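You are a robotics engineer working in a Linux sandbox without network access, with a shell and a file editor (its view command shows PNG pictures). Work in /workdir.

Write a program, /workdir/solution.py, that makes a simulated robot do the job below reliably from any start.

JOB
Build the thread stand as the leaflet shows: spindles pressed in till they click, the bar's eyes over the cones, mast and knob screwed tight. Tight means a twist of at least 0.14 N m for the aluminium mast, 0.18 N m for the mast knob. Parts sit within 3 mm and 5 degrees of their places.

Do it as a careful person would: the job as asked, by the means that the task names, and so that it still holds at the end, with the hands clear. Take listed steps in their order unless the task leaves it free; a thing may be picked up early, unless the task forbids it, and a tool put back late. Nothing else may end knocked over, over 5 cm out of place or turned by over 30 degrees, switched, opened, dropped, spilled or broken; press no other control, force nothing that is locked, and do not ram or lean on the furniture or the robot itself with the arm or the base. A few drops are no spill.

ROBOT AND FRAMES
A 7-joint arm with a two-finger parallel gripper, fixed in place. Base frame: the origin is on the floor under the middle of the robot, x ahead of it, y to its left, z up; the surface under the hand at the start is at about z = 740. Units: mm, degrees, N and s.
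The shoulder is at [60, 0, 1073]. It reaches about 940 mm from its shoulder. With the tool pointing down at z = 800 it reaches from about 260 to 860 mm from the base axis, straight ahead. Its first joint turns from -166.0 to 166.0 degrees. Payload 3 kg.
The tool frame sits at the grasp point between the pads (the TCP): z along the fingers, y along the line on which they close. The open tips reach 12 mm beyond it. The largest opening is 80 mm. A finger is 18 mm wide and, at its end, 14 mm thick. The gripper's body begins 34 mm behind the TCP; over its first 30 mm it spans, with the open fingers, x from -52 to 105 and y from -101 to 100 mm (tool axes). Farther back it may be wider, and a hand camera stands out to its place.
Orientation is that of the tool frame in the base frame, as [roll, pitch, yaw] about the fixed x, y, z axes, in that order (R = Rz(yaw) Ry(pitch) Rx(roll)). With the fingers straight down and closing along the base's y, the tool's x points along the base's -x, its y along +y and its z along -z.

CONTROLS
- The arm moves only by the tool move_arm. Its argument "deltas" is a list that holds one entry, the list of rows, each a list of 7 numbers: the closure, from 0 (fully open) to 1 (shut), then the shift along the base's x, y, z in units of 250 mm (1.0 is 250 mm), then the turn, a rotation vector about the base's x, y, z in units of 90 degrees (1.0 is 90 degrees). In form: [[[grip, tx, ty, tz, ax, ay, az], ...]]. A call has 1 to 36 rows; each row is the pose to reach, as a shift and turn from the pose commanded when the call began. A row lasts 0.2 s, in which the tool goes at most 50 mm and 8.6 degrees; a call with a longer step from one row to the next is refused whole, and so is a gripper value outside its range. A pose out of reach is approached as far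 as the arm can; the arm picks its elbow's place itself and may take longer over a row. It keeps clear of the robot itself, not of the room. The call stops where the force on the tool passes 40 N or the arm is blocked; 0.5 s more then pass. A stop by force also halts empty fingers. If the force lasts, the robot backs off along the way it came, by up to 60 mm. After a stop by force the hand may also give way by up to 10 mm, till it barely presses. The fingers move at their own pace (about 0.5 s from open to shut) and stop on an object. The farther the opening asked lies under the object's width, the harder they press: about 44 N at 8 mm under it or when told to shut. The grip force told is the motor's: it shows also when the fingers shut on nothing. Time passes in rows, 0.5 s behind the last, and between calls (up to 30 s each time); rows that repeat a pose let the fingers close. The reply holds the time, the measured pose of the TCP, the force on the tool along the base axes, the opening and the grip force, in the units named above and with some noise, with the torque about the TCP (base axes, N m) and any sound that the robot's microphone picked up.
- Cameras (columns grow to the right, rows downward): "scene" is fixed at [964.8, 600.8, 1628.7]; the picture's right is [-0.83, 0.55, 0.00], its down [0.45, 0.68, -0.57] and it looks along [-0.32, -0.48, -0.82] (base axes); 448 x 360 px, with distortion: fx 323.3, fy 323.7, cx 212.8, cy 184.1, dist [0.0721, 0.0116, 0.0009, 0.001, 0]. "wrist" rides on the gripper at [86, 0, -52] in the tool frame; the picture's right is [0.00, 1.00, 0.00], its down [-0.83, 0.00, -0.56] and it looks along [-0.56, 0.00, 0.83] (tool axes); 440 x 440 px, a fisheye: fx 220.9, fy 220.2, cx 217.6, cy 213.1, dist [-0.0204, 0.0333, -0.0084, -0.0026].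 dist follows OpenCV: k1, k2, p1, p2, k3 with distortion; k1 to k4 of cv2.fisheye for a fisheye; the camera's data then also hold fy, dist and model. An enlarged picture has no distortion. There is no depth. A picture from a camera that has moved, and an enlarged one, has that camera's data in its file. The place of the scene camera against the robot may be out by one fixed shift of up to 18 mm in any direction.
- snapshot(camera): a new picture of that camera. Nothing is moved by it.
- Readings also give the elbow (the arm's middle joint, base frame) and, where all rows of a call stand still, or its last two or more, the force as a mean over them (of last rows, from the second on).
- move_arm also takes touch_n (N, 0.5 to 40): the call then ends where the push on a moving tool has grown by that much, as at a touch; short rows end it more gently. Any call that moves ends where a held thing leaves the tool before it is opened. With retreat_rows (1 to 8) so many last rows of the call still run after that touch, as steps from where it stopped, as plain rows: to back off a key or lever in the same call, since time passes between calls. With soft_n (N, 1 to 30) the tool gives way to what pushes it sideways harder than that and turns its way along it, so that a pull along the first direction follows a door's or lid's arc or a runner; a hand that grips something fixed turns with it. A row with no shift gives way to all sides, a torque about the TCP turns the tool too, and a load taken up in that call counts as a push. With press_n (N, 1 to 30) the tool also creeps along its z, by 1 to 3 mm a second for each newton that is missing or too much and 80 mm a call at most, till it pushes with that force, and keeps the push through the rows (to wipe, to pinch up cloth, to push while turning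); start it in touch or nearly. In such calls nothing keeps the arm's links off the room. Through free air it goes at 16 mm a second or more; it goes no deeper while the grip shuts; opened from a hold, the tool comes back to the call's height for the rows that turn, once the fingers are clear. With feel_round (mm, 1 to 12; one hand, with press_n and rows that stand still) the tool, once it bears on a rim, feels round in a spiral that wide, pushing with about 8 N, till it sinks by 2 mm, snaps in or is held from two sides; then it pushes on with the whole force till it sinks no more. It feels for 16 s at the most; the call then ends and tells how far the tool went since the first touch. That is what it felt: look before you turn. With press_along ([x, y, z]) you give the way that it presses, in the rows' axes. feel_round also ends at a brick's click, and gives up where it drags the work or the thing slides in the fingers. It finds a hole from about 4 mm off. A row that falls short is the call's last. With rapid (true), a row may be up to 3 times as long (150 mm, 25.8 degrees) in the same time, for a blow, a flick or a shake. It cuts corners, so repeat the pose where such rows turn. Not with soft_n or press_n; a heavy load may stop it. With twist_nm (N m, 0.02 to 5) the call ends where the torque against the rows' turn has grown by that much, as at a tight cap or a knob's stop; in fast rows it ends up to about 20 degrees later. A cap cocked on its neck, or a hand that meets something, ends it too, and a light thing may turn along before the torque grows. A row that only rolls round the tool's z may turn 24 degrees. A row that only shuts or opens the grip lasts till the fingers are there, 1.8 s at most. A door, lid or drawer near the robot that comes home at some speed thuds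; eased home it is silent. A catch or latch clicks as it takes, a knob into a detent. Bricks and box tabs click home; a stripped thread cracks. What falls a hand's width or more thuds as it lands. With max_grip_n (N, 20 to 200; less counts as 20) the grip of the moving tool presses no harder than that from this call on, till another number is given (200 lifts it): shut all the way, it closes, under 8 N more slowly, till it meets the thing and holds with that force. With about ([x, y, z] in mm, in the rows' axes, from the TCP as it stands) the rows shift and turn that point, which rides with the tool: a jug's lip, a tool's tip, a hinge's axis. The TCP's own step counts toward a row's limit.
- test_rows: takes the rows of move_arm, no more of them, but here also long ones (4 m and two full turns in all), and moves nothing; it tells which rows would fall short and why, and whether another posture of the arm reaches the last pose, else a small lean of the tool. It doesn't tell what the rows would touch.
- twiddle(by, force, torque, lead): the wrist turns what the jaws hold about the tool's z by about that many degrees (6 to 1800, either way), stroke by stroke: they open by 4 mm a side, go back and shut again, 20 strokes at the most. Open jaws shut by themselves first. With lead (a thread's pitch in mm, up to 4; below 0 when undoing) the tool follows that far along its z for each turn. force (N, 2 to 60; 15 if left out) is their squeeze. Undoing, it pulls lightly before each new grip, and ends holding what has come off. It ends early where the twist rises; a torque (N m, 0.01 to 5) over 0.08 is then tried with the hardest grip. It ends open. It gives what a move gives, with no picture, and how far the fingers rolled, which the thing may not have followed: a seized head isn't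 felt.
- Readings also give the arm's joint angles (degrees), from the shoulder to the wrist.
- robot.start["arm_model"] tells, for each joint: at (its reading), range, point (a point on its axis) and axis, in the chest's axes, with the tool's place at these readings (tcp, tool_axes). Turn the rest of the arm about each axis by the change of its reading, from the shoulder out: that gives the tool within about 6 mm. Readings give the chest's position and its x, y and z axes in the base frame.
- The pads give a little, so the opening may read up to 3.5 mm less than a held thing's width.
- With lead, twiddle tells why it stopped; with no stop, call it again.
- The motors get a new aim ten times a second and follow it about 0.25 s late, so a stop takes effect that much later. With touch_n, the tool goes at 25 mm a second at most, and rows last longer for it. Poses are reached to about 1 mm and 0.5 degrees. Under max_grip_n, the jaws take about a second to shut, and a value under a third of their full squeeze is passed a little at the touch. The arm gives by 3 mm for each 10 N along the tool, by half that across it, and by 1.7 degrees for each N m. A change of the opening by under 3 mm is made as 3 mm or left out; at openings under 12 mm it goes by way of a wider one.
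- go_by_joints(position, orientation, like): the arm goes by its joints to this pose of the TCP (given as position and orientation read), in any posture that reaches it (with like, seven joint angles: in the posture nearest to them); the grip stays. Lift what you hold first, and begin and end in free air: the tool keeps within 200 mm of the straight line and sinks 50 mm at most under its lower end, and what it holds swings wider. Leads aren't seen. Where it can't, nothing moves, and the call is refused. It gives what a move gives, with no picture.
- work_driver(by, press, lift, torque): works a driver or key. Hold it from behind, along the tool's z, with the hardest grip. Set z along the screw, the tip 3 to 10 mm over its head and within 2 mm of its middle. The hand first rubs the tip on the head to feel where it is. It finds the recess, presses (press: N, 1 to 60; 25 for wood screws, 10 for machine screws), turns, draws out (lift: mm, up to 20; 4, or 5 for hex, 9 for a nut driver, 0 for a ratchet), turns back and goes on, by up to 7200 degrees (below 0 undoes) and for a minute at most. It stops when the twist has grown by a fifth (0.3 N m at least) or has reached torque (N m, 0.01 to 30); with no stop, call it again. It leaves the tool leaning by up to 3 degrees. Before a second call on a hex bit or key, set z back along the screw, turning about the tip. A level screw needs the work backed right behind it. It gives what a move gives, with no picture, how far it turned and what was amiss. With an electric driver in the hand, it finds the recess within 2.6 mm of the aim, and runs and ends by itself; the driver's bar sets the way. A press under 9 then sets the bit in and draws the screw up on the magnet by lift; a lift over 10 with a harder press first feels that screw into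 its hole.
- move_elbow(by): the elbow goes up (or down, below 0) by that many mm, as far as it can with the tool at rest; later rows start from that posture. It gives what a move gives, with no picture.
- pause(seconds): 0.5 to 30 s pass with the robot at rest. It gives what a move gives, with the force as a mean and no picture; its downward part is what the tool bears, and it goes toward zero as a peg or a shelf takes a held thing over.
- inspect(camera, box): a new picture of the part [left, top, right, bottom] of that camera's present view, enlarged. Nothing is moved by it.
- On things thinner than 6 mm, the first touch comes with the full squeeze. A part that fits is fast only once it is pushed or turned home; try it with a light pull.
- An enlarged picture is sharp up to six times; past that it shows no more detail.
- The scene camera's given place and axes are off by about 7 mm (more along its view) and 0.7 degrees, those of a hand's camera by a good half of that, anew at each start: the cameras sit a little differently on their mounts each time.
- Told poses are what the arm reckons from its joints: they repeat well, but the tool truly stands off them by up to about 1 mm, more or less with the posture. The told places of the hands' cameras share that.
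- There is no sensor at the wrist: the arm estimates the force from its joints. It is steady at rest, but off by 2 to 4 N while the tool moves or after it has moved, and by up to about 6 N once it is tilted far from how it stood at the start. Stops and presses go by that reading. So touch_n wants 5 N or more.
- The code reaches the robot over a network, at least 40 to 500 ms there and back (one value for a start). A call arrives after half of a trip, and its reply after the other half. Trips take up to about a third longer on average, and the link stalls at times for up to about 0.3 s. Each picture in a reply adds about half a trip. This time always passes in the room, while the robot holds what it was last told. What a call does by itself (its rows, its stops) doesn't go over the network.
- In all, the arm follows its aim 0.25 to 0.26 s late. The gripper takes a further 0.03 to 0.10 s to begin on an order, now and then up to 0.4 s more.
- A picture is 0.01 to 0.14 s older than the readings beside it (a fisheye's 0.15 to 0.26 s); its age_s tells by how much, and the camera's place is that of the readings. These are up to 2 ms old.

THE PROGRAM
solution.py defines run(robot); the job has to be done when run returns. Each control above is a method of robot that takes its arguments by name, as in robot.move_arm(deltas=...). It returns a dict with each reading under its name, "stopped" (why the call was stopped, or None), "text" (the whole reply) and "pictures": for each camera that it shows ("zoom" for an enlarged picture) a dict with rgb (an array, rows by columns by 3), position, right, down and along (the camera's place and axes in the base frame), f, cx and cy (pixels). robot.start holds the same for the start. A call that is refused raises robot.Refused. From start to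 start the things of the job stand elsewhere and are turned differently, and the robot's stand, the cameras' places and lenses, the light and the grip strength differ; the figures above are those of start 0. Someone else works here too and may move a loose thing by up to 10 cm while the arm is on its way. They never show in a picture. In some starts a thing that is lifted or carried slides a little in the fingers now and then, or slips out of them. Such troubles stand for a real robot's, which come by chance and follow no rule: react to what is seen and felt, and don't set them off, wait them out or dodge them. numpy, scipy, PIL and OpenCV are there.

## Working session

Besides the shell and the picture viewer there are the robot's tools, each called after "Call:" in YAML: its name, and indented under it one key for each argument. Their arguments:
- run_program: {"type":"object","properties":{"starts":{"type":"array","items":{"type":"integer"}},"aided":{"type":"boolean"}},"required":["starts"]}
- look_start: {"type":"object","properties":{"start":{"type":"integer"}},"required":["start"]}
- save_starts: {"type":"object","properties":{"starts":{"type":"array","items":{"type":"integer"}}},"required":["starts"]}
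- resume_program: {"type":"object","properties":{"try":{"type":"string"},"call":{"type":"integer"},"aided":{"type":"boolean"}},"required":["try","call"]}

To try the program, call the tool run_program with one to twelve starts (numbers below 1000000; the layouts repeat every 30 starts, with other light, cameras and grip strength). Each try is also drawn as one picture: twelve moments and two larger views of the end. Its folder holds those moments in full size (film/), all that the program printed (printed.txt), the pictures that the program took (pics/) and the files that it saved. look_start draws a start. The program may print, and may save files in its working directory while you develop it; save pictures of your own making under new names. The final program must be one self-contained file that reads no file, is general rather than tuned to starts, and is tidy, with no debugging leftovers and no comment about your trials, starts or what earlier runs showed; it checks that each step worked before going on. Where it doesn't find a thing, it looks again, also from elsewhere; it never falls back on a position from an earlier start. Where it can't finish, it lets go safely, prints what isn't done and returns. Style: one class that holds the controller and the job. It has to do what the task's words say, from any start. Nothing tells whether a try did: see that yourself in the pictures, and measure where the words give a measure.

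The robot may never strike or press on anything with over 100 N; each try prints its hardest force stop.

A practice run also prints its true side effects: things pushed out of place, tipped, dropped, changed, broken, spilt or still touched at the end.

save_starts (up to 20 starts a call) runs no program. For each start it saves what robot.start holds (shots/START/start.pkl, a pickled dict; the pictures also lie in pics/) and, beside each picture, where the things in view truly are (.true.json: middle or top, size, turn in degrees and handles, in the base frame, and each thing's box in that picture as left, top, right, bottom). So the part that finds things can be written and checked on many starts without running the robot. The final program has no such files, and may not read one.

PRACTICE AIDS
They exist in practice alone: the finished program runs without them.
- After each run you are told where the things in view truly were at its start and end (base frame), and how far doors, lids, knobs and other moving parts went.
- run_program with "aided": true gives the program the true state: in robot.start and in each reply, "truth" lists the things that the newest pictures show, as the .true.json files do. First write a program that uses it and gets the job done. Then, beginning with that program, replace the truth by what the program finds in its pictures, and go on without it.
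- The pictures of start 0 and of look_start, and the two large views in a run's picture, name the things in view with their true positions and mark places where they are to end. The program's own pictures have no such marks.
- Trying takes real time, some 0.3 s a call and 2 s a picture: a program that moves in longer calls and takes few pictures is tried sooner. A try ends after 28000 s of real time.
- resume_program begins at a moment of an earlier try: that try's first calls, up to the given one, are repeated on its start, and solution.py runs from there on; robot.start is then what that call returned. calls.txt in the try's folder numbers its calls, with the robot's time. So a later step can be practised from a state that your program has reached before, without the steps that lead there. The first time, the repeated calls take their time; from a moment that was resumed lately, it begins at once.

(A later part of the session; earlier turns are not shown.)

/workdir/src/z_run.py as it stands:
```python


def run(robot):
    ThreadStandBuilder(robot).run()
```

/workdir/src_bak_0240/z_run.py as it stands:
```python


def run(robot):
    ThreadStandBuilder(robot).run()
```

Call:
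run_program:
  starts: [16,4,9,10,11,18]
  aided: true

```text
start 16: the program ran to its end; ended at 1021 s after 330 calls; force stops 0; side effects: none; picture: runs/031_start16/film.png
truly, at the start (base frame, mm): oblong iron foot middle [526.0, 582.0, 757.0], turned 63.0 degrees; cone holder middle [751.0, 354.0, 764.0], turned 125.0 degrees; red thread cone middle [748.0, 234.0, 800.0], turned -57.0 degrees; cone holder middle [696.0, 429.0, 762.0], turned -52.0 degrees; blue thread cone middle [642.0, 290.0, 800.0], turned -35.0 degrees; thread guide bar middle [398.0, 752.0, 760.0], turned 136.0 degrees; wooden spindle middle [367.0, 656.0, 800.0], turned 136.0 degrees; wooden spindle middle [324.0, 698.0, 800.0], turned 136.0 degrees; aluminium mast middle [273.0, 748.0, 844.0], turned 136.0 degrees; mast knob middle [273.0, 651.0, 748.0], turned -54.0 degrees; thread stand leaflet middle [378.0, 311.0, 873.0], turned 132.0 degrees
truly, at the end (base frame, mm): oblong iron foot middle [526.0, 582.0, 757.0], turned 63.0 degrees; cone holder middle [499.0, 532.0, 786.0], turned 0.0 degrees; red thread cone middle [499.0, 532.0, 825.0], turned 135.0 degrees; cone holder middle [552.0, 634.0, 786.0], turned -83.0 degrees; blue thread cone middle [552.0, 634.0, 825.0], turned 7.0 degrees; thread guide bar middle [525.0, 583.0, 941.0], turned 58.0 degrees; wooden spindle middle [499.0, 531.0, 809.0], turned 118.0 degrees; aluminium mast middle [526.0, 582.0, 858.0], turned 113.0 degrees; mast knob middle [526.0, 582.0, 953.0], turned -82.0 degrees; thread stand leaflet middle [378.0, 311.0, 873.0], turned 132.0 degrees
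Not done: bar.

start 4: the program ran to its end; ended at 967 s after 337 calls; force stops 0; side effects: none; picture: runs/031_start4/film.png
truly, at the start (base frame, mm): oblong iron foot middle [638.0, 537.0, 757.0], turned 146.0 degrees; cone holder middle [817.0, 248.0, 764.0], turned 58.0 degrees; red thread cone middle [728.0, 167.0, 792.0], turned -158.0 degrees; cone holder middle [758.0, 388.0, 764.0], turned 135.0 degrees; blue thread cone middle [567.0, 370.0, 763.0], turned 26.0 degrees; thread guide bar middle [434.0, 641.0, 760.0], turned 118.0 degrees; wooden spindle middle [376.0, 559.0, 800.0], turned 118.0 degrees; wooden spindle middle [347.0, 612.0, 800.0], turned 118.0 degrees; aluminium mast middle [313.0, 675.0, 844.0], turned 118.0 degrees; mast knob middle [384.0, 622.0, 756.0], turned 28.0 degrees; thread stand leaflet middle [377.0, 296.0, 873.0], turned 134.0 degrees; orange t-shirt middle [848.0, 79.0, 746.0], its own corners (two of the hem, then the upper outer ends) [[631.0, -28.0, 742.0], [636.0, -29.0, 756.0], [922.0, 148.0, 749.0], [942.0, 142.0, 748.0]], the middle of its top edge [1051.0, 164.0, 749.0], 47% lying open
truly, at the end (base frame, mm): oblong iron foot middle [639.0, 537.0, 757.0], turned 146.0 degrees; cone holder middle [687.0, 504.0, 786.0], turned 73.0 degrees; red thread cone middle [687.0, 504.0, 825.0], turned -167.0 degrees; cone holder middle [590.0, 570.0, 786.0], turned 168.0 degrees; blue thread cone middle [590.0, 571.0, 825.0], turned 4.0 degrees; thread guide bar middle [638.0, 538.0, 941.0], turned 146.0 degrees; wooden spindle middle [687.0, 505.0, 809.0], turned 77.0 degrees; wooden spindle middle [591.0, 570.0, 809.0], turned 108.0 degrees; aluminium mast middle [639.0, 537.0, 858.0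], turned 91.0 degrees; mast knob middle [639.0, 537.0, 953.0], turned 5.0 degrees; thread stand leaflet middle [377.0, 296.0, 873.0], turned 134.0 degrees; mast board middle [382.0, 642.0, 754.0], turned 118.0 degrees
the blue cone does not go into its place. | no place to look from. | The thread stand is built.

start 9: the program ran to its end; ended at 863 s after 327 calls; force stops 0; side effects: none; picture: runs/031_start9/film.png
truly, at the start (base frame, mm): oblong iron foot middle [645.0, 47.0, 757.0], turned -57.0 degrees; cone holder middle [688.0, -284.0, 764.0], turned 89.0 degrees; red thread cone middle [495.0, -244.0, 762.0], turned -83.0 degrees; cone holder middle [721.0, -188.0, 764.0], turned -71.0 degrees; blue thread cone middle [596.0, -130.0, 800.0], turned 126.0 degrees; thread guide bar middle [721.0, 300.0, 760.0], turned 90.0 degrees; wooden spindle middle [631.0, 255.0, 800.0], turned 90.0 degrees; wooden spindle middle [631.0, 315.0, 800.0], turned 90.0 degrees; aluminium mast middle [631.0, 387.0, 844.0], turned 90.0 degrees; mast knob middle [541.0, 268.0, 748.0], turned 176.0 degrees; thread stand leaflet middle [407.0, 26.0, 873.0], turned 88.0 degrees; orange t-shirt middle [555.0, -444.0, 746.0], its own corners (two of the hem, then the upper outer ends) [[327.0, -366.0, 742.0], [329.0, -371.0, 756.0], [656.0, -448.0, 749.0], [667.0, -466.0, 748.0]], the middle of its top edge [759.0, -528.0, 749.0], 47% lying open
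truly, at the end (base frame, mm): oblong iron foot middle [645.0, 47.0, 757.0], turned -57.0 degrees; cone holder middle [613.0, 97.0, 786.0], turned -173.0 degrees; red thread cone middle [613.0, 97.0, 825.0], turned -8.0 degrees; cone holder middle [676.0, -1.0, 786.0], turned -99.0 degrees; blue thread cone middle [676.0, -1.0, 825.0], turned 119.0 degrees; thread guide bar middle [645.0, 48.0, 941.0], turned 122.0 degrees; aluminium mast middle [645.0, 47.0, 858.0], turned 58.0 degrees; mast knob middle [645.0, 47.0, 953.0], turned -176.0 degrees; thread stand leaflet middle [407.0, 26.0, 873.0], turned 88.0 degrees; cone board middle [666.0, -216.0, 744.0], turned 89.0 degrees
The thread stand is built.

start 10: the program ran to its end; ended at 1057 s after 438 calls; force stops 1, the hardest at 52 N; side effects: none; picture: runs/031_start10/film.png
truly, at the start (base frame, mm): oblong iron foot middle [709.0, -14.0, 757.0], turned 15.0 degrees; cone holder middle [523.0, -316.0, 756.0], turned -146.0 degrees; red thread cone middle [688.0, -351.0, 800.0], turned 39.0 degrees; cone holder middle [736.0, -188.0, 760.0], turned 108.0 degrees; blue thread cone middle [520.0, -141.0, 762.0], turned -123.0 degrees; thread guide bar middle [723.0, 199.0, 760.0], turned 96.0 degrees; wooden spindle middle [639.0, 145.0, 800.0], turned 96.0 degrees; wooden spindle middle [632.0, 205.0, 800.0], turned 96.0 degrees; aluminium mast middle [625.0, 276.0, 844.0], turned 96.0 degrees; mast knob middle [528.0, 219.0, 748.0], turned -145.0 degrees; thread stand leaflet middle [367.0, -95.0, 873.0], turned 91.0 degrees
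truly, at the end (base frame, mm): oblong iron foot middle [709.0, -14.0, 757.0], turned 15.0 degrees; cone holder middle [653.0, -29.0, 786.0], turned 60.0 degrees; red thread cone middle [653.0, -29.0, 825.0], turned 115.0 degrees; cone holder middle [764.0, 2.0, 786.0], turned 65.0 degrees; blue thread cone middle [763.0, 2.0, 825.0], turned -85.0 degrees; thread guide bar middle [708.0, -14.0, 941.0], turned 15.0 degrees; wooden spindle middle [653.0, -29.0, 809.0], turned 78.0 degrees; aluminium mast middle [709.0, -14.0, 858.0], turned 70.0 degrees; mast knob middle [709.0, -14.0, 953.0], turned -170.0 degrees; thread stand leaflet middle [367.0, -95.0, 873.0], turned 91.0 degrees; mast board middle [676.0, 219.0, 754.0], turned 96.0 degrees
the red cone has slipped out. | the blue cone does not go into its place. | the blue cone needs another grip. | The thread stand is built.

start 11: the program ran to its end; ended at 959 s after 346 calls; force stops 1, the hardest at 40 N; side effects: none; picture: runs/031_start11/film.png
truly, at the start (base frame, mm): oblong iron foot middle [493.0, 446.0, 757.0], turned 180.0 degrees; cone holder middle [682.0, 131.0, 756.0], turned -152.0 degrees; red thread cone middle [560.0, 287.0, 792.0], turned -114.0 degrees; cone holder middle [694.0, 300.0, 764.0], turned 124.0 degrees; blue thread cone middle [809.0, 267.0, 800.0], turned -130.0 degrees; thread guide bar middle [406.0, 662.0, 760.0], turned 138.0 degrees; wooden spindle middle [378.0, 565.0, 800.0], turned 138.0 degrees; wooden spindle middle [334.0, 606.0, 800.0], turned 138.0 degrees; aluminium mast middle [281.0, 654.0, 844.0], turned 138.0 degrees; mast knob middle [291.0, 525.0, 748.0], turned -131.0 degrees; thread stand leaflet middle [332.0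, 297.0, 873.0], turned 134.0 degrees
truly, at the end (base frame, mm): oblong iron foot middle [493.0, 446.0, 757.0], turned 179.0 degrees; cone holder middle [551.0, 445.0, 786.0], turned 47.0 degrees; red thread cone middle [552.0, 445.0, 825.0], turned -144.0 degrees; cone holder middle [435.0, 447.0, 786.0], turned -126.0 degrees; blue thread cone middle [435.0, 448.0, 825.0], turned 24.0 degrees; thread guide bar middle [493.0, 446.0, 941.0], turned 179.0 degrees; aluminium mast middle [493.0, 446.0, 858.0], turned 109.0 degrees; mast knob middle [493.0, 446.0, 953.0], turned -151.0 degrees; thread stand leaflet middle [332.0, 297.0, 873.0], turned 134.0 degrees; mast board middle [357.0, 646.0, 754.0], turned 138.0 degrees
The thread stand is built.

start 18: the program ran to its end; ended at 998 s after 353 calls; force stops 2, the hardest at 70 N; side effects: none; picture: runs/031_start18/film.png
truly, at the start (base frame, mm): oblong iron foot middle [544.0, 396.0, 757.0], turned -12.0 degrees; cone holder middle [597.0, 210.0, 756.0], turned 44.0 degrees; red thread cone middle [692.0, 127.0, 792.0], turned 19.0 degrees; cone holder middle [668.0, 286.0, 764.0], turned -51.0 degrees; blue thread cone middle [764.0, 184.0, 800.0], turned -21.0 degrees; thread guide bar middle [449.0, 602.0, 760.0], turned 129.0 degrees; wooden spindle middle [407.0, 510.0, 800.0], turned 129.0 degrees; wooden spindle middle [370.0, 557.0, 800.0], turned 129.0 degrees; aluminium mast middle [325.0, 613.0, 844.0], turned 129.0 degrees; mast knob middle [349.0, 495.0, 752.0], turned -38.0 degrees; thread stand leaflet middle [316.0, 307.0, 873.0], turned 135.0 degrees
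truly, at the end (base frame, mm): oblong iron foot middle [544.0, 396.0, 757.0], turned -12.0 degrees; cone holder middle [487.0, 409.0, 786.0], turned -103.0 degrees; red thread cone middle [487.0, 408.0, 825.0], turned 97.0 degrees; cone holder middle [600.0, 385.0, 786.0], turned -108.0 degrees; blue thread cone middle [601.0, 384.0, 825.0], turned -78.0 degrees; thread guide bar middle [544.0, 397.0, 941.0], turned 167.0 degrees; aluminium mast middle [544.0, 396.0, 858.0], turned 103.0 degrees; mast knob middle [544.0, 396.0, 953.0], turned -60.0 degrees; thread stand leaflet middle [316.0, 307.0, 873.0], turned 135.0 degrees; mast board middle [398.0, 593.0, 754.0], turned 129.0 degrees
The thread stand is built.
```

```bash
cd /workdir && cat build.sh && ls runs | tail -20 && wc -l src/*
```

```text
#!/bin/bash
# usage: build.sh [experiment tail]
cd /workdir; cat src/[a-y]_*.py > core.py
if [ -n "$1" ]; then cat core.py exp/dev.py "$@" > solution.py; else cat core.py src/z_run.py > solution.py; fi
python3 -m py_compile solution.py
022_start40
023_start13
023_start14
023_start15
023_start16
023_start17
023_start3
024_start14
025_start14
026_start14
027_start16
028_start16
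029_start16
030_start14
031_start10
031_start11
031_start16
031_start18
031_start4
031_start9
   290 src/a_head.py
   329 src/b_motion.py
    89 src/c_camera.py
   334 src/d_match.py
   188 src/e_find.py
   156 src/f_plan.py
   318 src/g_handle.py
   112 src/h_job.py
     4 src/z_run.py
  1820 total
```

```bash
cd /workdir && cat src/h_job.py
```

```text
    # ------------------------------------------------------------------ the job

    def off_seat(self, name):
        """Looks at a part on the stand. Gives its distance from its seat, its lean, and for the bar how far it is askew."""
        built, self.built = self.built, [other for other in self.built if other != name]
        self.things[name] = self.seat(name)
        try:
            if not self.measure(name):
                raise Setback(f'the {name} is not seen in its place')
        finally:
            self.built = built
        miss = np.linalg.inv(self.seat(name)) @ self.things[name]
        return (np.linalg.norm(apply(miss, [self.middle(name)]) - self.middle(name)), angle_between(miss[:3, 2], UP),
                ((bearing_of(miss[:3, 0]) + 90) % 180 - 90) * (name == 'bar'))

    def sits(self, name):
        distance, lean, askew = self.off_seat(name)
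        return distance < 2.8 and max(lean, abs(askew)) < 3.5

    def straighten_bar(self):
        """Sets the bar's eyes over the cones. Once the knob is tight, the bar can no longer be turned."""
        for _ in range(4):
            askew = self.off_seat('bar')[2]
            if abs(askew) < 2:
                return
            self.swing_bar(-askew)
        raise Setback('the bar stays askew')

    def entered(self, name):
        """Whether a part that has to be pressed or screwed home already stands in its fit."""
        miss = np.linalg.inv(self.seat(name)) @ self.things[name]
        return (np.hypot(*miss[:2, 3]) < 6 and angle_between(miss[:3, 2], UP) < 10
                and -4 < miss[2, 3] < HANDLING[kind_of(name)].entry and (name in THREADS or 'spindle' in name))

    def mount(self, name):
        """One step of the leaflet."""
        kind = kind_of(name)
        if self.held != name:
            if self.held:
                self.put_aside()
            views = self.locate(name)
            if not self.entered(name):
                self.pick_up(name, *self.choose_grip(name, views))
        elif self.misses == 2:
            self.locate('foot')
        if self.held:
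            self.lower(name, self.bring(name))
        if kind == 'spindle':
            return self.press_home(name)
        if name == 'knob':
            self.screw_near(name)
            self.straighten_bar()
        if name in THREADS:
            self.screw_tight(name)
        else:
            self.let_go(HANDLING[kind].entry - HANDLING[kind].low + HOVER)
        if not self.sits(name):
            raise Setback(f'the {name} does not sit in its place')

    def prepare(self):
        self.survey()
        self.calibrate()

    def make_ready(self, name):
        """Moves a part now if the half-built stand would leave no way to take it to its seat."""
        if self.held:
            self.put_aside()
        if name in self.things and not self.direct_grip(name, self.things[name], self.world_at(name)):
            self.choose_grip(name, self.locate(name))

    def recover(self):
        """Gets the hand free after a setback. A part that is still held stays in it."""
        if self.held and not self.holding():
            del self.things[self.held]
            self.held = None
        if not self.held and self.opening < 60:
            self.set_opening(self.opening + 10)
        if self.clearance(self.tool[None], load=self.load_points())[0] < 15 and self.floor == TABLE:
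            self.slide(shifted(self.aim, 2 * HOVER * UP), step=5.0, touch_n=20)

    def attempt(self, step, *arguments, tries=6):
        """Runs a step, and again after each setback. Tells whether it worked."""
        for _ in range(tries):
            try:
                step(*arguments)
                return True
            except (Setback, self.robot.Refused) as setback:
                print(f'Setback: {setback}.')
                self.recover()
        return False

    def finish(self):
        """Sees that the bar has stayed straight, and takes the hand clear."""
        if self.held:
            self.put_aside()
        if 'bar' in self.built and not self.sits('bar'):
            self.built.remove('bar')
        self.overview(bearing_of(self.centre('foot')))

    def run(self):
        if self.attempt(self.prepare):
            for name in SEATS:
                self.attempt(self.make_ready, name, tries=2)
            for name in SEATS:
                if not self.attempt(self.mount, name):
                    break
                self.built.append(name)
                self.move_built()
            self.attempt(self.finish, tries=2)
        left = [name for name in SEATS if name not in self.built]
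        print('Not done: ' + ', '.join(left) + '.' if left else 'The thread stand is built.')
```

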